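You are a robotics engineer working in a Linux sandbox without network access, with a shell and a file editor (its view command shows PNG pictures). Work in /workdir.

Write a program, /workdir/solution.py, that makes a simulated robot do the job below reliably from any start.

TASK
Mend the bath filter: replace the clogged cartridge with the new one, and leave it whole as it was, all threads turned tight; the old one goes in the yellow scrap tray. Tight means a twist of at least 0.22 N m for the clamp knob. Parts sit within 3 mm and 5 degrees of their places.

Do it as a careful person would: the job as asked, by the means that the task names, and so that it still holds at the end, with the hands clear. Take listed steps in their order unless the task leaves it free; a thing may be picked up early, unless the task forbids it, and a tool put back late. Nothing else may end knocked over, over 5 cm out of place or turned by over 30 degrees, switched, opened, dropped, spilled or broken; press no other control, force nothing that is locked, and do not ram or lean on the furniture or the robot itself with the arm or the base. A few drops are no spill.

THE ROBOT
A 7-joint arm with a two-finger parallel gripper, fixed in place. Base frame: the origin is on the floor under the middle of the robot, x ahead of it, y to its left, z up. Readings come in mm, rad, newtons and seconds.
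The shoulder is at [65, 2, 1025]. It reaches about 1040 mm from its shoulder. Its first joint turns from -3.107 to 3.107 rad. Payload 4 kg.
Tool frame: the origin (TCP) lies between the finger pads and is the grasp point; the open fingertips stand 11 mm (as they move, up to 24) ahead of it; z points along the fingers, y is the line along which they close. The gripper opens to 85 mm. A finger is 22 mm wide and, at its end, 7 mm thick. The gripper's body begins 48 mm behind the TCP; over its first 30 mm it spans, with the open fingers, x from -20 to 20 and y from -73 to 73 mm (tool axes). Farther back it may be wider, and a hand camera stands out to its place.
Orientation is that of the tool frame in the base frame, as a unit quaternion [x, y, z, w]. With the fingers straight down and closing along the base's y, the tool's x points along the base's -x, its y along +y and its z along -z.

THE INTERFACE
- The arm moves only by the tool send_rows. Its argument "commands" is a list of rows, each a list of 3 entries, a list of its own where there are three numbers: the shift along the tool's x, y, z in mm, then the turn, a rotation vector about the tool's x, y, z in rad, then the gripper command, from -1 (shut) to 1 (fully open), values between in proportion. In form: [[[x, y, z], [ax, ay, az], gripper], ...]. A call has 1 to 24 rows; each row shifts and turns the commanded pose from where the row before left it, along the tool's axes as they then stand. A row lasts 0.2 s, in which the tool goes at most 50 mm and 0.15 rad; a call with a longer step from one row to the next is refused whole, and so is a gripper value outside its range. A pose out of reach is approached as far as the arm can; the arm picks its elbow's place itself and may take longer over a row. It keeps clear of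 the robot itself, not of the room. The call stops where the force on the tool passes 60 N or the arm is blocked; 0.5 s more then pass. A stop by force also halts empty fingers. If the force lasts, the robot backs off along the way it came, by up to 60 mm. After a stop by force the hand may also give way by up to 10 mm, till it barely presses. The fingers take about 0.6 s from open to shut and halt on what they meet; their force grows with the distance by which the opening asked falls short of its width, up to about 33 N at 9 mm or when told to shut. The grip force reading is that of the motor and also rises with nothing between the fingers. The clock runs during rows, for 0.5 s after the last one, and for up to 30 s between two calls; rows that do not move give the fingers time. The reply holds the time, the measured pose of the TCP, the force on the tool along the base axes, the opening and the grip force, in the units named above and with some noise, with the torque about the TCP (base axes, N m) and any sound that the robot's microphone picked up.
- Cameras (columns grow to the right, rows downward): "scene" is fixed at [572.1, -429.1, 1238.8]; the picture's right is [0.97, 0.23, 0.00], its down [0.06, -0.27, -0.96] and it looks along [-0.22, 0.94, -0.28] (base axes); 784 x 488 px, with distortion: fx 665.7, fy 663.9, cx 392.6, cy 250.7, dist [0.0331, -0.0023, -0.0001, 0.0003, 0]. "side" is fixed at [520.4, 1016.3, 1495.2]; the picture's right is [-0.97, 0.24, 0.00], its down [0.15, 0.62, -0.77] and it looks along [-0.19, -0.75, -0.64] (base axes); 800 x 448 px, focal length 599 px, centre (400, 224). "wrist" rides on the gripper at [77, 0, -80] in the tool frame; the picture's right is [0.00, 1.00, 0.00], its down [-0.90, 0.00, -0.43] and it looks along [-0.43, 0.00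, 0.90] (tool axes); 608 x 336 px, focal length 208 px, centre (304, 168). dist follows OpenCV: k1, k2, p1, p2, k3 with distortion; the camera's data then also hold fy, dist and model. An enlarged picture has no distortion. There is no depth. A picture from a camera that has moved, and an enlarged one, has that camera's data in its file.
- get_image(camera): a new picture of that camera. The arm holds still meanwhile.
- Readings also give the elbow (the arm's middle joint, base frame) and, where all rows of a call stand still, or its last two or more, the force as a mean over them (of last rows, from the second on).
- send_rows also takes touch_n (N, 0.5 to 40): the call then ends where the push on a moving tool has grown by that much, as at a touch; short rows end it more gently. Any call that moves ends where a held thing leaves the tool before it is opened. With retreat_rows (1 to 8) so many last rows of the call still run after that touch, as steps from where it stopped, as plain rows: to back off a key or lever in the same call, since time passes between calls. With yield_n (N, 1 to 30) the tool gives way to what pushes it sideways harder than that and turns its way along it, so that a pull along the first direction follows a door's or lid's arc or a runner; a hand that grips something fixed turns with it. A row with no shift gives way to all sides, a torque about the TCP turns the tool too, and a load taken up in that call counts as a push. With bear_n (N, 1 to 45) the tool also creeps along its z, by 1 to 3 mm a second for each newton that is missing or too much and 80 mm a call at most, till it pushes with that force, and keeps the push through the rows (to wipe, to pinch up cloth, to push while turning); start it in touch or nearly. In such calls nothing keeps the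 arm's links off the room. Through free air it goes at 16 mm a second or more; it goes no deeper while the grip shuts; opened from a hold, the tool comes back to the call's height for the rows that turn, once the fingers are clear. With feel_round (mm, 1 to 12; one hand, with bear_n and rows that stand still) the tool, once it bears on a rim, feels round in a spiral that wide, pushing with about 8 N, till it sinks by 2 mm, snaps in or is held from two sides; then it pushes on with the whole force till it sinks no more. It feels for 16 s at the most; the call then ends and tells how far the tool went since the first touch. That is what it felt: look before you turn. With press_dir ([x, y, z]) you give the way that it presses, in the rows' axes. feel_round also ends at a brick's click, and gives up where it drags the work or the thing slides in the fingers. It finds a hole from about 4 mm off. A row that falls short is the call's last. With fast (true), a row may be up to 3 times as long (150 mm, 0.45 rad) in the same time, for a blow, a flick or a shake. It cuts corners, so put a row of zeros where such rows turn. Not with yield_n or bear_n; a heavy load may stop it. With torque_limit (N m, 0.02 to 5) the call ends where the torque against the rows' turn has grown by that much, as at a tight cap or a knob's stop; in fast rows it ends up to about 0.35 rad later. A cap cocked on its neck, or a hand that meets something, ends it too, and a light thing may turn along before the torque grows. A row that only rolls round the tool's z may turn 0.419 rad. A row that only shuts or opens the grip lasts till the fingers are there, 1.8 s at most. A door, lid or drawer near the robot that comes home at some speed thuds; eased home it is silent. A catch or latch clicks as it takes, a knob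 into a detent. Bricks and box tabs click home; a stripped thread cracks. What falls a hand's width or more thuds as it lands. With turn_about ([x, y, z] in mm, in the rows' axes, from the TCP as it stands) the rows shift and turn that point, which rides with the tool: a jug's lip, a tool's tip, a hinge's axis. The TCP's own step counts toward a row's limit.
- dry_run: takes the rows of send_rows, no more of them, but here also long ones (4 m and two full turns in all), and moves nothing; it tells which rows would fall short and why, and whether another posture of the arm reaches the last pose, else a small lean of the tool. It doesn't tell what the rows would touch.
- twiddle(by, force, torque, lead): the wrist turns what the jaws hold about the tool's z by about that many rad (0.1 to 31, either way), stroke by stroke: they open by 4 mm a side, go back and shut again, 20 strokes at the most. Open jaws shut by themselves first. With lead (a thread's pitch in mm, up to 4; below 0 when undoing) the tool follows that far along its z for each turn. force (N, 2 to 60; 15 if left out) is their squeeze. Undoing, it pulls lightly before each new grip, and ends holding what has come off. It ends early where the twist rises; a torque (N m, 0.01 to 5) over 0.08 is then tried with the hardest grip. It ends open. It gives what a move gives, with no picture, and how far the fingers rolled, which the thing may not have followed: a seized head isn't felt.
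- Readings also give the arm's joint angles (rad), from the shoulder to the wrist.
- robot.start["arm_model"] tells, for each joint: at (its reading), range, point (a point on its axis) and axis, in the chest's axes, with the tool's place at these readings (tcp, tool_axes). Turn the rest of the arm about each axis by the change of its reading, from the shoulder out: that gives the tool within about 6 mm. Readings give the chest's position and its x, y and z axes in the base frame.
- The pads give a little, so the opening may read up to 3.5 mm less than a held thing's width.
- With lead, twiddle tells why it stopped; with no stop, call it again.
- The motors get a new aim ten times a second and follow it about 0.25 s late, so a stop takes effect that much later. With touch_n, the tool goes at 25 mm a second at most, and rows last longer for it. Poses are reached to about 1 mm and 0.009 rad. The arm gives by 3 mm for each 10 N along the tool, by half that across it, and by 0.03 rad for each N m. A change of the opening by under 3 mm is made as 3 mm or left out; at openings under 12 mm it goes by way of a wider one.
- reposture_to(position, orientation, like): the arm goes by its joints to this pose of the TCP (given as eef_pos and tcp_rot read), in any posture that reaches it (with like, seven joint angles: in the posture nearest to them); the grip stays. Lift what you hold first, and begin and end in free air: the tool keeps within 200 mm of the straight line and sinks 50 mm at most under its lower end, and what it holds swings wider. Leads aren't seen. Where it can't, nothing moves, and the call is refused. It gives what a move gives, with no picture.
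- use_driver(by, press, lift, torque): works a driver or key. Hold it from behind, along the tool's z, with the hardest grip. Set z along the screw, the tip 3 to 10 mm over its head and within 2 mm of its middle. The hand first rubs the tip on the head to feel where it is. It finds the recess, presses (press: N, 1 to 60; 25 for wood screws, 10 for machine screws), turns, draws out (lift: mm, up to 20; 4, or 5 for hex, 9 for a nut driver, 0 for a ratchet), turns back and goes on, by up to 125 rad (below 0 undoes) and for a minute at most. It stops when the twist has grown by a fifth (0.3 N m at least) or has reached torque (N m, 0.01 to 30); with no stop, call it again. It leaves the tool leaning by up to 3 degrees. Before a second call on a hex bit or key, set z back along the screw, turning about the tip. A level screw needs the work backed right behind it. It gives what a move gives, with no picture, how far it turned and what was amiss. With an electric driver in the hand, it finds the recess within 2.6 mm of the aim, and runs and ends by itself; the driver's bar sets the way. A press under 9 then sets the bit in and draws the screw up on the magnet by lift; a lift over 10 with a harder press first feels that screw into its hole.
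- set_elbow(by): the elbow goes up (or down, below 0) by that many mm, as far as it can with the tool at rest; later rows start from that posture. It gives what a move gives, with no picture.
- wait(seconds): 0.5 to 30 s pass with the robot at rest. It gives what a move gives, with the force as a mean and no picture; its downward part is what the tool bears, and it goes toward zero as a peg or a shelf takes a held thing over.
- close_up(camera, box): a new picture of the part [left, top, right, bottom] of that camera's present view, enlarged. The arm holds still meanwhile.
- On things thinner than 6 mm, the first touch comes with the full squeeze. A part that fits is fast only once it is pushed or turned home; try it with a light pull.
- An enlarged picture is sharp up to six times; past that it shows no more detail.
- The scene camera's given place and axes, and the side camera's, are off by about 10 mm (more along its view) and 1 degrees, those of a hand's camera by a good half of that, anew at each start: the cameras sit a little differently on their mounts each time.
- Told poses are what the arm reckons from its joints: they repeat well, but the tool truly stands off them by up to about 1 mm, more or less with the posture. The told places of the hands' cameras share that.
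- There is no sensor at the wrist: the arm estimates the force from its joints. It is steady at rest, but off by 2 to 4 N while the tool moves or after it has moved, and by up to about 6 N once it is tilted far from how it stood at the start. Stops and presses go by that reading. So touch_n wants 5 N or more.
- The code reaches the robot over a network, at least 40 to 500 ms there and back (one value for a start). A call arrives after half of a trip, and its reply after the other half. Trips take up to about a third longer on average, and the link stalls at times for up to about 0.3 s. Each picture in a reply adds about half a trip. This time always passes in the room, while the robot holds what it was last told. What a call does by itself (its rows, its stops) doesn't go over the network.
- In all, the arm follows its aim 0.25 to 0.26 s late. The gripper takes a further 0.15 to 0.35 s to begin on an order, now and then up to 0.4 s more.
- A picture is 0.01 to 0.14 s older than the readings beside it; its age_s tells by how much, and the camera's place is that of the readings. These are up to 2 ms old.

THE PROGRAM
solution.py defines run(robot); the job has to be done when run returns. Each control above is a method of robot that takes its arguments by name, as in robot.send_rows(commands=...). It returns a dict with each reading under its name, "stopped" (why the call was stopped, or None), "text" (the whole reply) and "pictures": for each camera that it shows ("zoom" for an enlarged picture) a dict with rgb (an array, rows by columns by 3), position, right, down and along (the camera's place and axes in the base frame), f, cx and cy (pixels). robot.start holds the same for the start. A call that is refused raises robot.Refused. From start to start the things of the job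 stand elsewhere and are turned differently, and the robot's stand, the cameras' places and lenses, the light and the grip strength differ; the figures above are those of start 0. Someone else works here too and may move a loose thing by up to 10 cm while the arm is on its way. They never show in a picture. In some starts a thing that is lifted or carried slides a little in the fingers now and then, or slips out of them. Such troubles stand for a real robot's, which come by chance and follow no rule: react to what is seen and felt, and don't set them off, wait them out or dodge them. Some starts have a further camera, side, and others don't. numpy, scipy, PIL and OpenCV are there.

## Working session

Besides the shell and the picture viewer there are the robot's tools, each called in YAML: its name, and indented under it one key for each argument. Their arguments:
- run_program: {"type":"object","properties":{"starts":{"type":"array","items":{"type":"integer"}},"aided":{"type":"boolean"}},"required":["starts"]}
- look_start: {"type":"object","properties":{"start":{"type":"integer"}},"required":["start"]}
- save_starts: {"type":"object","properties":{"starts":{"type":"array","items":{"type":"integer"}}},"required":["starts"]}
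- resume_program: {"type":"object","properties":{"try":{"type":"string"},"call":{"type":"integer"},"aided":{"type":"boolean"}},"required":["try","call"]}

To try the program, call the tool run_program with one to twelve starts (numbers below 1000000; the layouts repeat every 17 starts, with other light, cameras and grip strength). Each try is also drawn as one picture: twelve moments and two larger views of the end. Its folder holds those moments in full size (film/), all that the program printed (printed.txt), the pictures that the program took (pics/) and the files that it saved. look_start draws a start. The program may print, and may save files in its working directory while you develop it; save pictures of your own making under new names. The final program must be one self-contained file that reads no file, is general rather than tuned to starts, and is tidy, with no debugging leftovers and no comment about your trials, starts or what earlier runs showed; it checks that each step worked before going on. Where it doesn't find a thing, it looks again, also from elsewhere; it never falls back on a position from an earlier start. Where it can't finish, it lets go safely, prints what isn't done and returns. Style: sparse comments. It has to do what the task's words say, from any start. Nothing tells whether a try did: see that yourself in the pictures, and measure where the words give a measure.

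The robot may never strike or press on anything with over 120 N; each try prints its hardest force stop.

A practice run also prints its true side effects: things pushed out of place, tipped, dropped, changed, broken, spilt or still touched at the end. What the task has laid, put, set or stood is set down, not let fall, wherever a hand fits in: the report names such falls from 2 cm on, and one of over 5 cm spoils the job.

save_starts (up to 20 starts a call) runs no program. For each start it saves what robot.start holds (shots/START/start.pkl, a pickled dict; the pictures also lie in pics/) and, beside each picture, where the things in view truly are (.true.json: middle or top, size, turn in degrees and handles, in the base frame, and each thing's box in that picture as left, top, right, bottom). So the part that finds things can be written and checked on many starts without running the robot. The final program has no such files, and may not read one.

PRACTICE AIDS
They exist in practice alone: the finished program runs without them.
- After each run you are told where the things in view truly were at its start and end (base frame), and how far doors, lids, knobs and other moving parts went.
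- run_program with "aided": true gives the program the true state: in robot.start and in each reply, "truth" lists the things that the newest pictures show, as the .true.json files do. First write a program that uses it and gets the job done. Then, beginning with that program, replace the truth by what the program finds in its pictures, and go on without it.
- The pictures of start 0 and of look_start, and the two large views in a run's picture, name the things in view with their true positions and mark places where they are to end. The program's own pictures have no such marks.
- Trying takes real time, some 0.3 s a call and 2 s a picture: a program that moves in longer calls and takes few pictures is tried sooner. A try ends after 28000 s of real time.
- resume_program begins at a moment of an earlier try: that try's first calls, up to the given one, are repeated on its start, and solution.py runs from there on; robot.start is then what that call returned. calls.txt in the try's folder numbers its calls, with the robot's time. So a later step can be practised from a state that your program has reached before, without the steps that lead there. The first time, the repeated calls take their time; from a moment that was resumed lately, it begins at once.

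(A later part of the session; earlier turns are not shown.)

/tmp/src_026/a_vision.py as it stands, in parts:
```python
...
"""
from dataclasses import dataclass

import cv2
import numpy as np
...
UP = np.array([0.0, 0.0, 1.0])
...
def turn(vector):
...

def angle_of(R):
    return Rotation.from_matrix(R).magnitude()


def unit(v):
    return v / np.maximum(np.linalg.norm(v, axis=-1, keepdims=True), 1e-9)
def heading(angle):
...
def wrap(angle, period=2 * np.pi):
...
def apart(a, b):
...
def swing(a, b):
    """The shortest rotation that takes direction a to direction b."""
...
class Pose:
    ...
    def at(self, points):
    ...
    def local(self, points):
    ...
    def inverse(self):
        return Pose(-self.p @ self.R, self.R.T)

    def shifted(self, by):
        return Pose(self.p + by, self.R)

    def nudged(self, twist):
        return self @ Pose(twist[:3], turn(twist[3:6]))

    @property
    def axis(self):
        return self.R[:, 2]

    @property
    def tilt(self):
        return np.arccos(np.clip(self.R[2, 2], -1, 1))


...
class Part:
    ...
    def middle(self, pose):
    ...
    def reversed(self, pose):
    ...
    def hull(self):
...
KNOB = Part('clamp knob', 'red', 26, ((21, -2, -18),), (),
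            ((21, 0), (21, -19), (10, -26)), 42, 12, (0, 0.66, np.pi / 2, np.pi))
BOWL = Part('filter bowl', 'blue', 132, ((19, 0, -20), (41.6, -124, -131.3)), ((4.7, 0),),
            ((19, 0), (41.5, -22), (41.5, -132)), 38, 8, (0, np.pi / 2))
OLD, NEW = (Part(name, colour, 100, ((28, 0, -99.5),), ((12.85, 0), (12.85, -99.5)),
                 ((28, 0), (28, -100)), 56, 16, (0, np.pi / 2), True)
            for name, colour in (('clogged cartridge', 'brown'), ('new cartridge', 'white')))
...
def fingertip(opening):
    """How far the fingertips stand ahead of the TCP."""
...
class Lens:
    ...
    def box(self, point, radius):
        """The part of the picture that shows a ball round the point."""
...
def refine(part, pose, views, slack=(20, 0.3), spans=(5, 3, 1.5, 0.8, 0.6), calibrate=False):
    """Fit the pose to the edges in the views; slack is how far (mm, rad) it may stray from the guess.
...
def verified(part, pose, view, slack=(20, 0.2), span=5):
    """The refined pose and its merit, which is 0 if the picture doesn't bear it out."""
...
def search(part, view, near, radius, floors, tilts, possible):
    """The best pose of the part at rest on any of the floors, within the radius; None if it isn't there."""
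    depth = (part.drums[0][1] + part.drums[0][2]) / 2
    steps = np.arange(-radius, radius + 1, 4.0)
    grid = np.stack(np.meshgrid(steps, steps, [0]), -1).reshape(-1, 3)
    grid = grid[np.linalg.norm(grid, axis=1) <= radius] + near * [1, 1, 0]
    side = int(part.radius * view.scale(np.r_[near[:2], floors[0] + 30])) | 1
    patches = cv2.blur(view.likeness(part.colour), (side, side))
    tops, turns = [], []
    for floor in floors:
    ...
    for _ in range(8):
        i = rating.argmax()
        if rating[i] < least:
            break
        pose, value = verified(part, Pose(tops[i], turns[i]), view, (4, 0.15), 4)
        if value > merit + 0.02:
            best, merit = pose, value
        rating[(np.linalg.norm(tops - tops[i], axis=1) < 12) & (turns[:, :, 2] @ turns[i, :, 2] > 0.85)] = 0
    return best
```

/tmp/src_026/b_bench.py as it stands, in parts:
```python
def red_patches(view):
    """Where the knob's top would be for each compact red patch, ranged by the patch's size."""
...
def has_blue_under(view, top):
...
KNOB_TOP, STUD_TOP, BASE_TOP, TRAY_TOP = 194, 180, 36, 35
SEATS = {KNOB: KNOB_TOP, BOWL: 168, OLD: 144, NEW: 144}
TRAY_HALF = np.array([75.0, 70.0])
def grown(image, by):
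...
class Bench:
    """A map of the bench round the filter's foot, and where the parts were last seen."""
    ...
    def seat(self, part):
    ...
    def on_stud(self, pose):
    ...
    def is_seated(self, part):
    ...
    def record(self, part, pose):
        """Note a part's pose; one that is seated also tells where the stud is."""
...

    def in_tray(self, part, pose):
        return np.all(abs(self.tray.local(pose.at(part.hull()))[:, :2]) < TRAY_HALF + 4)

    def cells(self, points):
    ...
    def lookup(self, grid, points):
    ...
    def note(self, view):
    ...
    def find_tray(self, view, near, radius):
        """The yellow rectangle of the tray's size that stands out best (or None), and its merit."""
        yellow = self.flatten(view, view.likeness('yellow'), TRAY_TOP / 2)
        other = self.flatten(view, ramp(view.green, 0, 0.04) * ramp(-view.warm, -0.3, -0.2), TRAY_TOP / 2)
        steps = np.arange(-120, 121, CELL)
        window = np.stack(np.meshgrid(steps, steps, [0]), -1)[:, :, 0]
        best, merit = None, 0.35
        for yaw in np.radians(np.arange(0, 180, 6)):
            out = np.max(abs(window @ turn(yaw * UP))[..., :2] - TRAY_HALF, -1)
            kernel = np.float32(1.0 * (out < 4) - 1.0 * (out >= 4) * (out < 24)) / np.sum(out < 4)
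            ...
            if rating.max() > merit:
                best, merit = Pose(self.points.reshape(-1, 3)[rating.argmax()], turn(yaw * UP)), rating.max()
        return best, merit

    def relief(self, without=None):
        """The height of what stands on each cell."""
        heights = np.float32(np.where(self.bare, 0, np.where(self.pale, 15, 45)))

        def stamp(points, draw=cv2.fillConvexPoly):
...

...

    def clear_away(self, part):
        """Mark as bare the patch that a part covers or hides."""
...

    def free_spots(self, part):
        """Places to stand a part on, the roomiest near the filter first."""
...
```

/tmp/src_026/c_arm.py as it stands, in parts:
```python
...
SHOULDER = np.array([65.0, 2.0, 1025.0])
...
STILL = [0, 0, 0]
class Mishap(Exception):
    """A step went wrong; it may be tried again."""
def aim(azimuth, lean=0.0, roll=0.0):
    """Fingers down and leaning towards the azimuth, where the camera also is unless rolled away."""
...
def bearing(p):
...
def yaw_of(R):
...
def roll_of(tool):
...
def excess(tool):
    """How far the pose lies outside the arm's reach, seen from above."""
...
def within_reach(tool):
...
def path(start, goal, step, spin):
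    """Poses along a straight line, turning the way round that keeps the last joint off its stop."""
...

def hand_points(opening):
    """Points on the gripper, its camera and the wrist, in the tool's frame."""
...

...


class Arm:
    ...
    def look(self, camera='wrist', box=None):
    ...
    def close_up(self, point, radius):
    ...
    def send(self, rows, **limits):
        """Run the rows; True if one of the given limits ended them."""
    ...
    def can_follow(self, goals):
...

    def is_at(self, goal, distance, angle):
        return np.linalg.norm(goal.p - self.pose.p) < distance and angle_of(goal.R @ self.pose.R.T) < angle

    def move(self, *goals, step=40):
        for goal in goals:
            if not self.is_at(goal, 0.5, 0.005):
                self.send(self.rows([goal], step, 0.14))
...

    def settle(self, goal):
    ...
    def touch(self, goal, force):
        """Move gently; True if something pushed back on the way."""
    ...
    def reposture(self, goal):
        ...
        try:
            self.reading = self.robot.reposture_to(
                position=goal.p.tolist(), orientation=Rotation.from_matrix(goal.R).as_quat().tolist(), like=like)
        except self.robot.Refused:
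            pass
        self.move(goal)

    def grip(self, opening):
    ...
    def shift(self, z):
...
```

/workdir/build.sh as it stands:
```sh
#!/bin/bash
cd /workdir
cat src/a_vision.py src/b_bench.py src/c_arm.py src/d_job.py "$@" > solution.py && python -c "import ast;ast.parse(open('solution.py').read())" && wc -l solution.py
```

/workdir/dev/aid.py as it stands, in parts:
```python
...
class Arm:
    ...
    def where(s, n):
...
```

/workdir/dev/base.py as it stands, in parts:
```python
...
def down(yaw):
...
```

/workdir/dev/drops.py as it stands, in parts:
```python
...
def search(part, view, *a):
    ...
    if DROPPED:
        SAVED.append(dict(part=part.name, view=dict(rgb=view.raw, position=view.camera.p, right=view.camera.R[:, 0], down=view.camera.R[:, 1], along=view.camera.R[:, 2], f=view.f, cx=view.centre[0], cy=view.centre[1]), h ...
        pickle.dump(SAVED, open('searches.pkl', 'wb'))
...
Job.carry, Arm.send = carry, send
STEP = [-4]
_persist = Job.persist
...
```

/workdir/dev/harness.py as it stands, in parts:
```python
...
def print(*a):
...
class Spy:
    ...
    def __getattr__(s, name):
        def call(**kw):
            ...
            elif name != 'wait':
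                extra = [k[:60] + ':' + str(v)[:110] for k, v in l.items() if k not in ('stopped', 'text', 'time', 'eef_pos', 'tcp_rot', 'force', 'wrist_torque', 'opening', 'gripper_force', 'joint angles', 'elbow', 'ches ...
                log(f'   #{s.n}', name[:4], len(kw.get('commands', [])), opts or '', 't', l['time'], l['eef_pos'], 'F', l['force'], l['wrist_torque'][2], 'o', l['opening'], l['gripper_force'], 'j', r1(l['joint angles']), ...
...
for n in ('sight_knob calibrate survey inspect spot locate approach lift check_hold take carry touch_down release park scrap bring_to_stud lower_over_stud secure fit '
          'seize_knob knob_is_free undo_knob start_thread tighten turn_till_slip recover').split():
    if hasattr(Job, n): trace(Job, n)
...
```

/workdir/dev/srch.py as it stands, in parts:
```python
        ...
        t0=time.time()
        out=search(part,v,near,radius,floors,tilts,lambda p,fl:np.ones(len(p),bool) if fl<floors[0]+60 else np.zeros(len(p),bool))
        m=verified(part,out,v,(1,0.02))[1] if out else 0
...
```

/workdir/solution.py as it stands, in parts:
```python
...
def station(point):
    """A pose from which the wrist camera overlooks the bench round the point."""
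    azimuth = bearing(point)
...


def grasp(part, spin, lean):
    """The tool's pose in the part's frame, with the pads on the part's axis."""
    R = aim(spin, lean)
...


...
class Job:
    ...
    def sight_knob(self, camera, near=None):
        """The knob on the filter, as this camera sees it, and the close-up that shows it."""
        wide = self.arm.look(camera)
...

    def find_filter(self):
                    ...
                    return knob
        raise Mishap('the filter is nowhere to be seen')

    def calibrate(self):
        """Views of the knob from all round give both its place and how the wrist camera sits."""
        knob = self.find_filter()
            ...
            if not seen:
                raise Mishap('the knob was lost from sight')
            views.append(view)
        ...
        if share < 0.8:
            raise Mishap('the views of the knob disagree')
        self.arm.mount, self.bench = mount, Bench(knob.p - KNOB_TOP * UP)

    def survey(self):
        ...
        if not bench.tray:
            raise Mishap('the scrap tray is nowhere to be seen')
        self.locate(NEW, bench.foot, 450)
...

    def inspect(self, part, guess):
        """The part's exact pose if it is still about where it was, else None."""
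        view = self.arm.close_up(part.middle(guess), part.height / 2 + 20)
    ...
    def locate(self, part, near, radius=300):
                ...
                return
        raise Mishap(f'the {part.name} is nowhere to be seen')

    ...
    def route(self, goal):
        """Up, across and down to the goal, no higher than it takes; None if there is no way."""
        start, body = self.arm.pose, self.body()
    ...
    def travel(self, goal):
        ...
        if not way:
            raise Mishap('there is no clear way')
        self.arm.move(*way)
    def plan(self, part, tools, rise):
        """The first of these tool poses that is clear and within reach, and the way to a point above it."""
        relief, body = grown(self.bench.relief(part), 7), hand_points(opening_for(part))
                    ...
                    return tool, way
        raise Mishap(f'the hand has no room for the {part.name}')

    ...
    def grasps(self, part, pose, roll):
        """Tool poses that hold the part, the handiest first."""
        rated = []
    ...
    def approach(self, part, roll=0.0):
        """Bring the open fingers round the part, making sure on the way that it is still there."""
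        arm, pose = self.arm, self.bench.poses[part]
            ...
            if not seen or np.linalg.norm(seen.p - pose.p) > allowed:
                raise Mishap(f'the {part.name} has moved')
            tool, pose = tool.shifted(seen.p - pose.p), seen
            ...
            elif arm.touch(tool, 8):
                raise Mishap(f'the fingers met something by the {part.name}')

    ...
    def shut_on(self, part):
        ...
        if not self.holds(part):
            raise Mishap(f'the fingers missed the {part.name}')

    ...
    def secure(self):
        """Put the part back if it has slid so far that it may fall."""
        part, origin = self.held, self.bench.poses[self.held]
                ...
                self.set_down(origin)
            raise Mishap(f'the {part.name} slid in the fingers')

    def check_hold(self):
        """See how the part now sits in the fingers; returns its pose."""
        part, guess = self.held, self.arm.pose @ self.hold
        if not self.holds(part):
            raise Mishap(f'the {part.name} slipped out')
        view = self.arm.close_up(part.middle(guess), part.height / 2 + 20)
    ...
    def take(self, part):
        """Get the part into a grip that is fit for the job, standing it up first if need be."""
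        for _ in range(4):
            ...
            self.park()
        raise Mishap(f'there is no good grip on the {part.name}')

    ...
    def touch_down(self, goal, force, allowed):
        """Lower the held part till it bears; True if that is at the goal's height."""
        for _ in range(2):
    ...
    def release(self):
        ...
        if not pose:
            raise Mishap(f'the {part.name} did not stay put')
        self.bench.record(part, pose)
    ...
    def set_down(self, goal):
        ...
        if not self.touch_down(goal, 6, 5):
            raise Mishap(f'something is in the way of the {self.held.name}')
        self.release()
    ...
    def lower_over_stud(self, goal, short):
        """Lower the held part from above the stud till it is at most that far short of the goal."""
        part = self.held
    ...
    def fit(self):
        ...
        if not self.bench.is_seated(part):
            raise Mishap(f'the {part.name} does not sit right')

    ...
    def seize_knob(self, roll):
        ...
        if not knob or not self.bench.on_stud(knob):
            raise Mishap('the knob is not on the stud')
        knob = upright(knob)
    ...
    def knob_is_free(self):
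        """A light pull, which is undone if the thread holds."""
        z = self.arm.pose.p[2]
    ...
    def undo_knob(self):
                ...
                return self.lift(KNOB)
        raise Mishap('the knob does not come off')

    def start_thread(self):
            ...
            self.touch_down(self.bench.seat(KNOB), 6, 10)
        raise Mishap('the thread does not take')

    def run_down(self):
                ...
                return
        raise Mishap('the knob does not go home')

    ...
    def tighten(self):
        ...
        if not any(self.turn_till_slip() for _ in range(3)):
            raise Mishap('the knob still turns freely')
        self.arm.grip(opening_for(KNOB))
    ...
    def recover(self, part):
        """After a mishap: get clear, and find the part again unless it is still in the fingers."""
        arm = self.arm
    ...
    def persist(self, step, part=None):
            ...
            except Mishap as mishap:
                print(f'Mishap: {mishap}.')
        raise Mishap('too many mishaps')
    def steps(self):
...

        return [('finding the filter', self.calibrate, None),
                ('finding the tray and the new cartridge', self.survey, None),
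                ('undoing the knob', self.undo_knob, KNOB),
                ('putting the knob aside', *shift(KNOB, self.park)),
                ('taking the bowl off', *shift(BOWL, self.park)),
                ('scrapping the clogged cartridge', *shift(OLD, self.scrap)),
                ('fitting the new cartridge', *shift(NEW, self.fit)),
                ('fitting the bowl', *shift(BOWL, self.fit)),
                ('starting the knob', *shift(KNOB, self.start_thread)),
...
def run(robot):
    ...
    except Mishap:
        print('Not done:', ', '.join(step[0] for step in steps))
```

```bash
cd /workdir && python - <<'E'
def sub(s,a,b):
    assert s.count(a)==1,(s.count(a),a); return s.replace(a,b)
p='src/a_vision.py'; s=open(p).read()
s=sub(s,'from dataclasses import dataclass\n','from contextlib import suppress\nfrom dataclasses import dataclass\n')
s=sub(s,'''    """The best pose of the part at rest on any of the floors, within the radius; None if it isn't there."""''',
'''    """The best pose of the part at rest on any of the floors within the radius (or None), and its merit."""''')
s=sub(s,'''    return best''','''    return best, merit''')
open(p,'w').write(s)

p='src/b_bench.py'; s=open(p).read()
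s=sub(s,'''    def in_tray(self, part, pose):
        return np.all(abs(self.tray.local(pose.at(part.hull()))[:, :2]) < TRAY_HALF + 4)
''','''    def in_tray(self, part):
        return np.all(abs(self.tray.local(self.poses[part].at(part.hull()))[:, :2]) < TRAY_HALF + 4)
''')
s=sub(s,'''    def relief(self, without=None):
        """The height of what stands on each cell."""
        heights = np.float32(np.where(self.bare, 0, np.where(self.pale, 15, 45)))
''','''    def relief(self, without=None, clutter=45):
        """The height of what stands on each cell; unknown things count as clutter, pale ones as cloth."""
        heights = np.float32(np.where(self.bare, 0, np.where(self.pale, clutter / 3, clutter)))
''')
s=sub(s,'''    def free_spots(self, part):''','''    def avoid(self, point):
        self.bare &= apart(self.points, point) > 25

    def free_spots(self, part):''')
open(p,'w').write(s)

p='src/c_arm.py'; s=open(p).read()
s=sub(s,'''    def is_at(self, goal, distance, angle):
        return np.linalg.norm(goal.p - self.pose.p) < distance and angle_of(goal.R @ self.pose.R.T) < angle

''','')
s=s.replace('self.is_at(goal, ','self.pose.is_near(goal, ')
s=sub(s,'''        try:
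            self.reading = self.robot.reposture_to(
                position=goal.p.tolist(), orientation=Rotation.from_matrix(goal.R).as_quat().tolist(), like=like)
        except self.robot.Refused:
            pass
''','''        with suppress(self.robot.Refused):
            self.reading = self.robot.reposture_to(
                position=goal.p.tolist(), orientation=Rotation.from_matrix(goal.R).as_quat().tolist(), like=like)
''')
open(p,'w').write(s)
p='src/a_vision.py'; s=open(p).read()
s=sub(s,'''def angle_of(R):
    return Rotation.from_matrix(R).magnitude()


''','')
s=sub(s,'''    @property
    def axis(self):''','''    def is_near(self, other, distance, angle):
        return (np.linalg.norm(other.p - self.p) < distance
                and Rotation.from_matrix(other.R @ self.R.T).magnitude() < angle)

    @property
    def axis(self):''')
open(p,'w').write(s)
E
cat > src/d_job.py <<'E'


# ---------------------------------------------------------------- the job

PITCH = 1.25
FLAT = np.pi / 12       # the knob is gripped this far round from a lobe, and from there every 30 degrees
ANY_TILT = tuple(np.arange(0.3, 3, 0.3))


def station(point):
    """A pose from which the wrist camera overlooks the bench round the point."""
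    azimuth = bearing(point)
    out = np.clip(apart(point, SHOULDER) - 40, 400, 650)
    return within_reach(Pose(SHOULDER * [1, 1, 0] + out * heading(azimuth) + (point[2] + 370) * UP, aim(azimuth, 0.36)))


def grasp(part, spin, lean):
    """The tool's pose in the part's frame, with the pads on the part's axis."""
    R = aim(spin, lean)
    return Pose(-(part.grip - 4 * abs(np.sin(lean))) * UP - (fingertip(part.width) - 8) * R[:, 2], R)


def opening_for(part):
    return min(1.5 * part.width, 85)


def hand_round(part):
    return np.vstack([hand_points(opening_for(part)), hand_points(part.width)])


def rests(part, hold):
    """Poses over the origin in which the held part can be let go, the most upright first."""
    tool, hand = hold.inverse(), hand_round(part)
    hinge = unit(tool.R[:, 1] * [1, 1, 0])
    for tilt in part.rests:
        turns = [turn(side * tilt * hinge) for side in (1, -1)]
        R = min(turns, key=lambda R: R[2] @ tool.axis)
        pose = Pose(part.height / 2 * R[:, 2] * [1, 1, 0] + part.rise(tilt) * UP, R)
        if (pose @ tool).at(hand)[:, 2].min() > 2:
            yield pose


def upright(pose):
    return Pose(pose.p, swing(pose.axis, UP) @ pose.R)


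class Job:
    def __init__(self, robot):
        self.arm, self.bench = Arm(robot), None
        self.held = None                      # the part in the fingers
        self.hold = self.first_hold = None    # its pose in the tool's frame, now and when it was gripped
        self.blocked = []                     # grasps that met something

    # ------------------------------------------------------------ finding things

    def sight_knob(self, camera, near=None):
        """The knob on the filter, as this camera sees it, and the close-up that shows it."""
        wide = self.arm.look(camera)
        for guess in red_patches(wide):
            if has_blue_under(wide, guess) if near is None else np.linalg.norm(guess - near) < 100:
                view = self.arm.look(camera, wide.box(guess, 34))
                for top in red_patches(view):
                    pose, merit = verified(KNOB, Pose(top), view, (100, 0.01))
                    if merit > 0.6 and apart(pose.p, SHOULDER) < 900:
                        return pose, view
        return None, None

    def find_filter(self):
        arm = self.arm
        level = max(arm.pose.p[2], 1130) - 370
        for azimuth in (None, 0.2, 0.8, 1.4, -0.4, -1.0):
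            if azimuth is not None:
                arm.reposture(station(SHOULDER * [1, 1, 0] + 500 * heading(azimuth) + level * UP))
            for camera in arm.cameras:
                knob, _ = self.sight_knob(camera)
                if knob:
                    arm.reposture(station(np.r_[knob.p[:2], max(knob.p[2] - KNOB_TOP, level - 30)]))
                    knob, _ = self.sight_knob('wrist', knob.p)
                if knob:
                    return knob
        raise Mishap('the filter is nowhere to be seen')

    def calibrate(self):
        """Views of the knob from all round give both its place and how the wrist camera sits."""
        knob = self.find_filter()
        views, tops = [], []
        for lean, roll, height in ((0.4, 0, 110), (0, 0, 60), (0, 2, 35), (0, -2, 35), (0, 0, 35)):
            self.arm.move(within_reach(Pose(knob.p + height * UP, aim(bearing(knob.p), lean, roll))))
            seen, view = self.sight_knob('wrist', knob.p)
            if not seen:
                raise Mishap('the knob was lost from sight')
            views.append(view)
            tops.append(seen.p)
            A = np.block([[np.eye(3), -v.told.R] for v in views] + [[np.zeros((3, 3)), 0.15 * np.eye(3)]])
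            knob = Pose(np.linalg.lstsq(A, np.r_[np.ravel(tops), 0, 0, 0], rcond=None)[0][:3], seen.R)
        knob, share, mount = refine(KNOB, upright(knob), views, (20, 0.003), (12, 10, 8, 5, 3, 1.5, 1, 1), True)
        if share < 0.8:
            raise Mishap('the views of the knob disagree')
        self.arm.mount, self.bench = mount, Bench(knob.p - KNOB_TOP * UP)

    def survey(self):
        bench, trays = self.bench, []
        across = heading(bearing(bench.foot) + np.pi / 2)
        for side in (0, 230, -230):
            self.travel(station(bench.foot + side * across))
            view = self.arm.look()
            bench.note(view)
            trays.append(bench.find_tray(view, bench.foot, 550))
        bench.tray = max(trays, key=lambda found: found[1])[0]
        if not bench.tray:
            self.locate_tray(bench.foot, 550)
        self.locate(NEW, bench.foot, 450)
        bench.clear_away(NEW)

    def inspect(self, part, guess):
        """The part's exact pose if it is still about where it was, else None."""
        view = self.arm.close_up(part.middle(guess), part.height / 2 + 20)
        pose, merit = verified(part, guess, view, (10, 0.03))
        return pose if merit else None

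    def spot(self, part, near, radius, tilts):
        bench, reach = self.bench, part.height / 2 + 20
        floors = bench.z + np.array([0, BASE_TOP, SEATS[part] - part.height])
        guess, _ = search(part, self.arm.look(), near, radius, floors, tilts, bench.bears)
        if not guess:
            return None
        view = self.arm.close_up(part.middle(guess), reach + 10)
        pose, merit = search(part, view, part.middle(guess), reach, floors, part.rests, bench.bears)
        if merit < 0.65:
            leaning, better = search(part, view, part.middle(guess), reach, floors, ANY_TILT, bench.bears)
            if better > max(merit + 0.15, 0.5):
                return leaning
        return pose

    def look_round(self, near):
        """Go to one station after another, giving the place that each overlooks."""
        near = np.r_[near[:2], self.bench.z]
        for place in [near] + [near + 200 * heading(bearing(near) + a) for a in (1.6, -1.6, 3.1, 0)]:
            self.travel(station(place))
            yield place

    def locate(self, part, near, radius=300):
        for tilts in (part.rests, part.rests + ANY_TILT):
            for place in self.look_round(near):
                pose = self.spot(part, place, radius, tilts)
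                if pose:
                    self.bench.poses[part] = pose
                    return
        raise Mishap(f'the {part.name} is nowhere to be seen')

    def locate_tray(self, near, radius=200):
        for _ in self.look_round(near):
            tray, _ = self.bench.find_tray(self.arm.look(), near, radius)
            if tray:
                self.bench.tray = tray
                return
        raise Mishap('the scrap tray is nowhere to be seen')

    # ------------------------------------------------------------ getting about

    def gap(self, tools, body, relief):
        points = np.concatenate([tool.at(body) for tool in tools])
        return np.min(points[:, 2] - self.bench.lookup(relief, points))

    def route(self, goal):
        """Up, across and down to the goal, no higher than it takes; None if there is no way."""
        start, body, over_all = self.arm.pose, hand_points(self.arm.opening), self.bench.z + STUD_TOP + 20
        if self.held:
            body, over_all = np.vstack([body, self.hold.at(self.held.hull())]), over_all + self.held.height
        relief = np.maximum(grown(self.bench.relief(self.held), 20), self.bench.z + 25)
        needs = [min(self.gap([end], body, relief) - 1, 10) for end in (start, goal)]
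        for z in min(max(start.p[2], goal.p[2]), over_all) + np.arange(0, 300, 15):
            a, b = (within_reach(end.shifted(max(z - end.p[2], 0) * UP)) for end in (start, goal))
            legs = (start, a, needs[0]), (a, b, 10), (b, goal, needs[1])
            if all(self.gap(path(p, q, 15, 0.2), body, relief) >= need for p, q, need in legs):
                return [a, b, goal]

    def travel(self, goal):
        """Go to a goal high over the bench, and take up the usual posture there."""
        try:
            self.arm.move(*self.route(goal) or [])
        finally:
            if self.arm.pose.p[2] > self.bench.z + 280:
                self.arm.reposture(goal)
        if not self.arm.pose.is_near(goal, 12, 0.1):
            raise Mishap('there is no clear way')

    def follow(self, way):
        self.arm.move(*way[:-1])
        if self.arm.touch(way[-1], 12):
            raise Mishap('something is in the way')

    def plan(self, part, tools, rise, clutters=(45,)):
        """The first of these tool poses that is clear and within reach, and the way to a point above it."""
        hand = hand_round(part)
        for clutter in clutters:
            relief = grown(self.bench.relief(part, clutter), 7)
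            for tool in tools:
                over = tool.shifted(rise * UP)
                if excess(over) < 0 and abs(roll_of(tool)) < 2.7 and self.gap([tool], hand, relief) > 1.5:
                    way = self.route(over)
                    if way and self.arm.can_follow([*way, tool]):
                        return tool, way
        raise Mishap(f'the hand has no room for the {part.name}')

    # ------------------------------------------------------------ picking up

    def upright_grasps(self, part, pose, roll):
        first = FLAT if part is KNOB else bearing(pose.p) - yaw_of(pose.R)
        over_stud = Pose(self.bench.foot + (STUD_TOP + part.height + 15) * UP)
        for lean in np.arange(0, 0.8, 0.06):
            if excess(over_stud @ grasp(part, bearing(over_stud.p), lean)) < (0 if part is KNOB else -5):
                for spin in first + np.arange(12) * np.pi / 6:
                    tool = self.off_floor(part, pose, spin, lean)
                    if tool:
                        yield abs(roll_of(tool) - roll) + (30 if part is KNOB else 4) * lean, tool

    def toppled_grasps(self, part, pose):
        """Grasps that share the turn to a more upright rest between picking up and setting down."""
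        skyward = np.arctan2(pose.R[2, 1], pose.R[2, 0])
        spins = FLAT + np.arange(12) * np.pi / 6 if pose.tilt > 2.85 else skyward + np.array([0, np.pi])
        for spin in spins:
            for lean in np.arange(-3.1, 3.11, 0.1):
                tool = self.off_floor(part, pose, spin, lean)
                rest = tool and next(rests(part, tool.inverse() @ pose), None)
                if rest:
                    last = rest @ pose.inverse() @ tool
                    yield 3 * rest.tilt + (np.pi - tool.tilt) ** 2 + (np.pi - last.tilt) ** 2 + 0.1 * abs(roll_of(tool)), tool

    def off_floor(self, part, pose, spin, lean):
        """The grasp, raised a little if the fingers would touch what the part rests on; None if that won't do."""
        tool = pose @ grasp(part, spin, lean)
        floor = max(self.bench.z, pose.p[2] - part.rise(pose.tilt))
        lack = floor + 2.5 - tool.at(hand_round(part))[:, 2].min()
        if lack < 8 and not any(tool.is_near(other, 15, 0.35) for other in self.blocked):
            return tool.shifted(max(lack, 0) * UP)

    def grasps(self, part, pose, roll):
        """Tool poses that hold the part, the handiest first."""
        if pose.tilt < 0.15:
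            rated = self.upright_grasps(part, pose, roll)
        else:
            ends = [pose] + [part.reversed(pose)] * part.reversible
            rated = [entry for end in ends for entry in self.toppled_grasps(part, end)]
        return [tool for _, tool in sorted(rated, key=lambda entry: entry[0])]

    def approach(self, part, roll=0.0):
        """Bring the open fingers round the part, making sure on the way that it is still there."""
        arm, pose = self.arm, self.bench.poses[part]
        arm.grip(opening_for(part))
        rise = 32 if pose.tilt < 0.15 else part.radius + 45
        tool, way = self.plan(part, self.grasps(part, pose, roll), rise, (45, 20, 0))
        self.follow(way)
        for height, allowed in ((rise, 12), (rise, 2), (0, 5)):
            seen = self.inspect(part, pose)
            if not seen or np.linalg.norm(seen.p - pose.p) > allowed:
                raise Mishap(f'the {part.name} has moved')
            tool, pose = tool.shifted(seen.p - pose.p), seen
            self.bench.record(part, pose)
            if allowed > 2:
                arm.settle(tool.shifted(height * UP))
            elif arm.touch(tool, 8):
                self.blocked.append(tool)
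                raise Mishap(f'the fingers met something by the {part.name}')

    def holds(self, part):
        return abs(self.arm.opening - part.width) < 6 and self.arm.reading['gripper_force'] > 5

    def shut_on(self, part):
        self.arm.grip(0)
        if not self.holds(part):
            raise Mishap(f'the fingers missed the {part.name}')

    def raise_clear(self):
        pose = self.arm.pose @ self.hold
        rise = self.bench.z + STUD_TOP + 12 + self.held.height - pose.p[2] if self.bench.on_stud(pose) else 25
        self.arm.move(self.arm.pose.shifted(max(rise, 0) * UP), step=15)

    def lift(self, part):
        pose = self.bench.poses[part]
        if part.reversible and np.linalg.norm(pose.p - self.arm.pose.p) > part.height / 2:
            pose = self.bench.poses[part] = part.reversed(pose)
        self.held, self.hold = part, self.arm.pose.inverse() @ pose
        self.check_hold()
        self.first_hold = self.hold
        self.raise_clear()
        self.secure()

    def secure(self):
        """Put the part back if it has slid so far that it may fall."""
        part, origin = self.held, self.bench.poses[self.held]
        self.check_hold()
        if np.linalg.norm(self.hold.p - self.first_hold.p) > part.grip - 3 and apart(origin.p, self.arm.pose.p) < 60:
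            if self.bench.on_stud(origin):
                self.lower_over_stud(origin, 0)
                self.release()
            else:
                self.set_down(origin)
            raise Mishap(f'the {part.name} slid in the fingers')

    def check_hold(self):
        """See how the part now sits in the fingers; returns its pose."""
        part, guess = self.held, self.arm.pose @ self.hold
        if not self.holds(part):
            raise Mishap(f'the {part.name} slipped out')
        view = self.arm.close_up(part.middle(guess), part.height / 2 + 20)
        fits = [verified(part, guess.shifted(-slide * UP), view, (8, 0.08)) for slide in (0, 6, 12)]
        pose, merit = max(fits, key=lambda fit: fit[1])
        if merit:
            self.hold = self.arm.pose.inverse() @ pose
        return self.arm.pose @ self.hold

    def take(self, part):
        """Get the part into a grip that is fit for the job, standing it up first if need be."""
        for _ in range(6):
            if not self.held:
                self.approach(part)
                self.shut_on(part)
                self.lift(part)
            lean = np.pi - self.hold.tilt
            if self.bench.poses[part].tilt < 0.15 and (part is not KNOB or lean < 0.12):
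                return
            self.park()
        raise Mishap(f'there is no good grip on the {part.name}')

    # ------------------------------------------------------------ putting down

    def carry(self, spots, rise, poses=None, roll=0.0):
        """Carry the held part to above the first spot that will do, and return the pose that it is to have there."""
        part, held, tools = self.held, self.hold.inverse(), []
        for pose in poses or [Pose(part.height * UP)]:
            for spot in spots:
                first = roll - roll_of(pose.shifted(spot) @ held)
                tools += [Pose(spot, turn((first + extra) * UP)) @ pose @ held
                          for extra in sorted(np.arange(-2.5, 2.6, 0.5), key=abs)]
        tool, way = self.plan(part, tools, rise)
        goal = tool @ self.hold
        if way[0].p[2] > self.arm.pose.p[2] + 20:
            self.arm.move(way.pop(0))
            self.secure()
        self.follow(way)
        return goal

    def tool_for(self, goal, height):
        now = self.arm.pose @ self.hold
        return Pose(goal.p + height * UP, swing(now.axis, goal.axis) @ now.R) @ self.hold.inverse()

    def line_up(self, goal, height):
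        """Lower the held part to that height over the goal, correcting for how it sits in the fingers."""
        self.arm.settle(self.tool_for(goal, self.check_hold().p[2] - goal.p[2]))
        if (self.arm.pose @ self.hold).p[2] - goal.p[2] > height + 4:
            self.follow([self.tool_for(goal, height)])
            self.check_hold()
            self.arm.settle(self.tool_for(goal, height))

    def touch_down(self, goal, allowed):
        """Lower the held part till it bears; True if that is at the goal's height."""
        for _ in range(2):
            self.arm.touch(self.tool_for(goal, -6), 6)
            if self.check_hold().p[2] - goal.p[2] < allowed:
                return True
            if self.arm.reading['force'][2] > 4:
                break
        return False

    def release(self):
        part = self.held
        self.bench.poses[part] = self.arm.pose @ self.hold
        self.held = None
        self.open_and_withdraw(part)

    def open_and_withdraw(self, part):
        self.arm.grip(opening_for(part))
        self.arm.move(within_reach(self.arm.pose.shifted(40 * UP)), step=20)
        pose = self.inspect(part, self.bench.poses[part])
        if not pose:
            raise Mishap(f'the {part.name} did not stay put')
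        self.bench.record(part, pose)

    def set_down(self, goal):
        self.line_up(goal, 12)
        if not self.touch_down(goal, 5):
            raise Mishap(f'something is in the way of the {self.held.name}')
        self.release()

    def park(self):
        part = self.held
        self.set_down(self.carry(list(self.bench.free_spots(part)), 35, list(rests(part, self.hold))))

    def lower_over_stud(self, goal, short):
        """Lower the held part from above the stud till it is at most that far short of the goal."""
        self.line_up(goal, 26)
        if not self.touch_down(goal, short + 3.5):
            self.arm.send([[STILL, STILL, -1]] * 2, bear_n=8, feel_round=5, press_dir=(-self.arm.pose.R[2]).tolist())
            if self.check_hold().p[2] - goal.p[2] > short + 3.5:
                raise Mishap(f'the {self.held.name} did not go home')

    def bring_to_stud(self, roll=0.0, short=0.0):
        above = self.carry([self.bench.foot + (STUD_TOP + 15) * UP], 0, roll=roll)
        self.lower_over_stud(Pose(self.bench.seat(self.held).p, above.R), short)

    def put_aside(self, part):
        self.take(part)
        self.park()

    def fit(self, part):
        self.take(part)
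        self.bring_to_stud()
        self.release()
        if not self.bench.is_seated(part):
            raise Mishap(f'the {part.name} does not sit right')

    def is_scrapped(self, part):
        bench = self.bench
        if self.held or bench.on_stud(bench.poses[part]):
            return False
        self.locate_tray(bench.tray.p)
        pose = self.inspect(part, bench.poses[part])
        if not pose:
            self.locate(part, bench.poses[part].p)
        return bench.in_tray(part)

    def scrap(self, part):
        bench = self.bench
        for _ in range(3):
            if self.is_scrapped(part):
                return
            self.take(part)
            goal = self.carry([bench.tray.p + 4 * UP], TRAY_TOP + 25)
            tray, _ = bench.find_tray(self.arm.look(), bench.tray.p, 150)
            if not tray or apart(tray.p, bench.tray.p) > 20:
                self.locate_tray(bench.tray.p)
                goal = self.carry([bench.tray.p + 4 * UP], TRAY_TOP + 25)
            self.set_down(goal)
        raise Mishap(f'the {part.name} is not in the tray')

    # ------------------------------------------------------------ the knob's thread

    def knob_is_on(self):
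        return not self.held and self.bench.on_stud(self.bench.poses[KNOB])

    def seize_knob(self, roll):
        """With the fingers round the knob, roll back and shut them on two of its flats; gives its height over its seat."""
        arm = self.arm
        arm.grip(opening_for(KNOB) - 6)
        arm.roll(roll_of(arm.pose) - roll)
        knob = self.inspect(KNOB, self.bench.poses[KNOB])
        if not knob or not self.bench.on_stud(knob):
            raise Mishap('the knob is not on the stud')
        knob = upright(knob)
        self.bench.record(KNOB, knob)
        spin = bearing(knob.p) + roll - yaw_of(knob.R)
        arm.settle(knob @ grasp(KNOB, spin - wrap(spin - FLAT, np.pi / 6), 0))
        self.shut_on(KNOB)
        return knob.p[2] - self.bench.seat(KNOB).p[2]

    def knob_is_free(self):
        """A light pull, which is undone if the thread holds."""
        z = self.arm.pose.p[2]
        self.arm.shift(-5)
        if self.arm.pose.p[2] - z > 3 and self.arm.reading['force'][2] > -4:
            return True
        self.arm.shift(5)
        return False

    def undo_knob(self):
        self.approach(KNOB, -np.pi / 2)
        for _ in range(30):
            risen = self.seize_knob(-np.pi / 2)
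            self.arm.roll(-np.pi)
            self.arm.shift(-PITCH / 2)
            if risen > 3 and self.knob_is_free():
                self.bench.poses[KNOB] = self.bench.poses[KNOB].shifted(5 * UP)
                return self.lift(KNOB)
        raise Mishap('the knob does not come off')

    def start_thread(self):
        self.bring_to_stud(roll=2, short=6.5)
        for _ in range(3):
            self.arm.roll(roll_of(self.arm.pose) + 2, 0.2, bear_n=6)
            self.arm.shift(-2.5)
            if not self.knob_is_free():
                self.bench.poses[KNOB], self.held = self.check_hold(), None
                return
            self.arm.roll(-4)
            self.touch_down(self.bench.seat(KNOB), 10)
        raise Mishap('the thread does not take')

    def run_down(self):
        for _ in range(30):
            proud = self.seize_knob(np.pi / 2)
            if self.arm.roll(np.pi, 0.4 if proud > 2 else 0.06, torque_limit=0.45) and proud < 2:
                return
        raise Mishap('the knob does not go home')

    def turn_tight(self):
        """Turn on in small steps; True once the twist has stayed high, or the knob lags behind the pads' full grip."""
        arm, hard_steps = self.arm, 0
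        self.seize_knob(1.0)
        gripped = arm.pose.inverse() @ self.bench.poses[KNOB]
        for _ in range(20):
            arm.roll(0.09, 0.035)
            hard_steps += arm.reading['wrist_torque'][2] > 0.35
            expected = arm.pose @ gripped
            knob = self.inspect(KNOB, expected)
            if not knob:
                raise Mishap('the knob was lost from sight')
            if hard_steps == 5 or wrap(yaw_of(knob.R @ expected.R.T), np.pi / 3) > 0.13:
                self.bench.poses[KNOB] = knob
                return True
        return False

    def remove_knob(self, knob):
        if self.knob_is_on():
            self.undo_knob()
        self.put_aside(knob)

    def refit_knob(self, knob):
        if self.knob_is_on():
            self.approach(knob, np.pi / 2)
        else:
            self.take(knob)
            self.start_thread()
        self.run_down()
        if not any(self.turn_tight() for _ in range(3)):
            raise Mishap('the knob still turns freely')
        self.open_and_withdraw(knob)
        if not self.bench.is_seated(knob):
            raise Mishap('the knob does not sit right')

    # ------------------------------------------------------------ the whole

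    def recover(self, part):
        """After a mishap: get clear, and find the part again unless it is still in the fingers."""
        if self.held and self.holds(self.held):
            self.bench.avoid(self.arm.pose.p)
            return self.raise_clear()
        lost, self.held = self.held, None
        self.arm.grip(opening_for(part))
        self.locate(part, self.arm.pose.p if lost else self.bench.poses[part].p)

    def persist(self, step, *parts):
        """Try a step again and again; True once it is done."""
        for tries in range(10):
            try:
                if tries and parts:
                    self.recover(*parts)
                step(*parts)
                return True
            except (Mishap, self.arm.robot.Refused) as mishap:
                print(f'Mishap: {mishap}.')
        return False

    def stand_back(self):
        """Set down whatever is still held, and take the hand out of the way."""
        arm = self.arm
        with suppress(Mishap):
            if self.held:
                self.park()
        with suppress(Mishap):
            if self.held and self.holds(self.held):
                arm.touch(arm.pose.shifted((self.bench.z - arm.pose.p[2]) * UP), 6)
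            self.held = None
            arm.grip(max(arm.opening + 15, 60))
            self.travel(station(self.bench.foot))


def run(robot):
    job = Job(robot)
    steps = [('finding the filter', job.calibrate),
             ('finding the tray and the new cartridge', job.survey),
             ('taking the knob off', job.remove_knob, KNOB),
             ('taking the bowl off', job.put_aside, BOWL),
             ('scrapping the clogged cartridge', job.scrap, OLD),
             ('fitting the new cartridge', job.fit, NEW),
             ('fitting the bowl', job.fit, BOWL),
             ('screwing the knob on tight', job.refit_knob, KNOB),
             ('checking the scrap tray', job.scrap, OLD)]
    while steps and job.persist(*steps[0][1:]):
        steps.pop(0)
    if job.bench:
        job.stand_back()
    print('Not done: ' + ', '.join(step[0] for step in steps) if steps else 'The filter is mended.')
E
python - <<'E'
p='/workdir/src/c_arm.py'; s=open(p).read()
s=s.replace('def hand_points(opening):','@lru_cache(maxsize=16)\ndef hand_points(opening):')
open(p,'w').write(s)
p='/workdir/src/a_vision.py'; s=open(p).read()
s=s.replace('from dataclasses import dataclass\n','from dataclasses import dataclass\nfrom functools import lru_cache\n')
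open(p,'w').write(s)
E
./build.sh
```

```text
1294 solution.py
```

```bash
cd /workdir && python - <<'E'
def sub(s,a,b):
    assert s.count(a)==1,(s.count(a),a); return s.replace(a,b)
p='src/d_job.py'; s=open(p).read()
s=sub(s,'''        try:
            self.arm.move(*self.route(goal) or [])
        finally:
            if self.arm.pose.p[2] > self.bench.z + 280:
                self.arm.reposture(goal)
        if not self.arm.pose.is_near(goal, 12, 0.1):
            raise Mishap('there is no clear way')

    def follow(self, way):
        self.arm.move(*way[:-1])
        if self.arm.touch(way[-1], 12):
''','''        with suppress(Mishap):
            self.arm.move(*self.route(goal) or [])
        if self.arm.pose.p[2] < self.bench.z + 280:
            raise Mishap('there is no clear way up')
        self.arm.reposture(goal)

    def follow(self, way, force=12):
        """Go along the way, its last leg gently."""
        self.arm.move(*way[:-1])
        if self.arm.touch(way[-1], force):
''')
s=sub(s,'self.follow([self.tool_for(goal, height)])','self.follow([self.tool_for(goal, height)], 8)')
s=sub(s,'''        for spin in spins:
            for lean in np.arange(-3.1, 3.11, 0.1):
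''','''        for spin in spins:
            for lean in np.linspace(-1, 1, 63) * (np.pi if part is KNOB else 1.6):
''')
s=sub(s,'''        pose = self.inspect(part, bench.poses[part])
        if not pose:
            self.locate(part, bench.poses[part].p)
''','''        if not self.inspect(part, bench.poses[part]):
            self.locate(part, bench.poses[part].p)
''')
s=sub(s,'''        self.blocked = []                     # grasps that met something
''','''        self.blocked = []                     # grasps that met something
        self.troubles = Mishap, robot.Refused
''')
s=sub(s,'except (Mishap, self.arm.robot.Refused) as mishap:','except self.troubles as mishap:')
s=sub(s,'''        with suppress(Mishap):
            if self.held:
                self.park()
        with suppress(Mishap):
''','''        with suppress(*self.troubles):
            if self.held:
                self.park()
        with suppress(*self.troubles):
''')
open(p,'w').write(s)
p='dev/harness.py'; s=open(p).read()
s=sub(s,"start_thread tighten turn_till_slip recover'","start_thread refit_knob turn_tight recover is_scrapped locate_tray stand_back'")
open(p,'w').write(s)
p='dev/drops.py'; s=open(p).read()
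s=sub(s,"out=out and (out.p, out.R)","out=out[0] and (out[0].p, out[0].R)")
s=sub(s,"STEP = [-4]","STEP = [-3]")
open(p,'w').write(s)
p='dev/srch.py'; s=open(p).read()
s=sub(s,"np.zeros(len(p),bool))","np.zeros(len(p),bool))[0]")
open(p,'w').write(s)
E
python -m pyflakes solution.py 2>&1 | head; ./build.sh dev/harness.py; python dev/findtest.py | head -60 | cut -c1-150 | tail -8
```

```text
python3.13: No module named pyflakes
1369 solution.py
14 wrist [(array([ -81., -121.,   95.]), np.True_)]
14 side [(array([  33., -456.,  554.]), np.False_), (array([402.,  86., 147.]), np.False_), (array([-6., -9.,  6.]), np.True_)]
15 scene [(array([-170., -507.,  264.]), np.True_), (array([ -8., -45.,  14.]), np.True_), (array([ 245., -230.,   15.]), np.False_)]
15 wrist [(array([-56., -54.,  58.]), np.True_)]
15 side [(array([-16.,  38.,  24.]), np.True_)]
16 scene [(array([  84., -567.,  197.]), np.False_), (array([  3., -44.,  10.]), np.True_), (array([ 507.,  182., -240.]), np.False_)]
16 wrist [(array([-15., -21.,  42.]), np.True_)]
16 side [(array([15., 30., 35.]), np.True_)]
```

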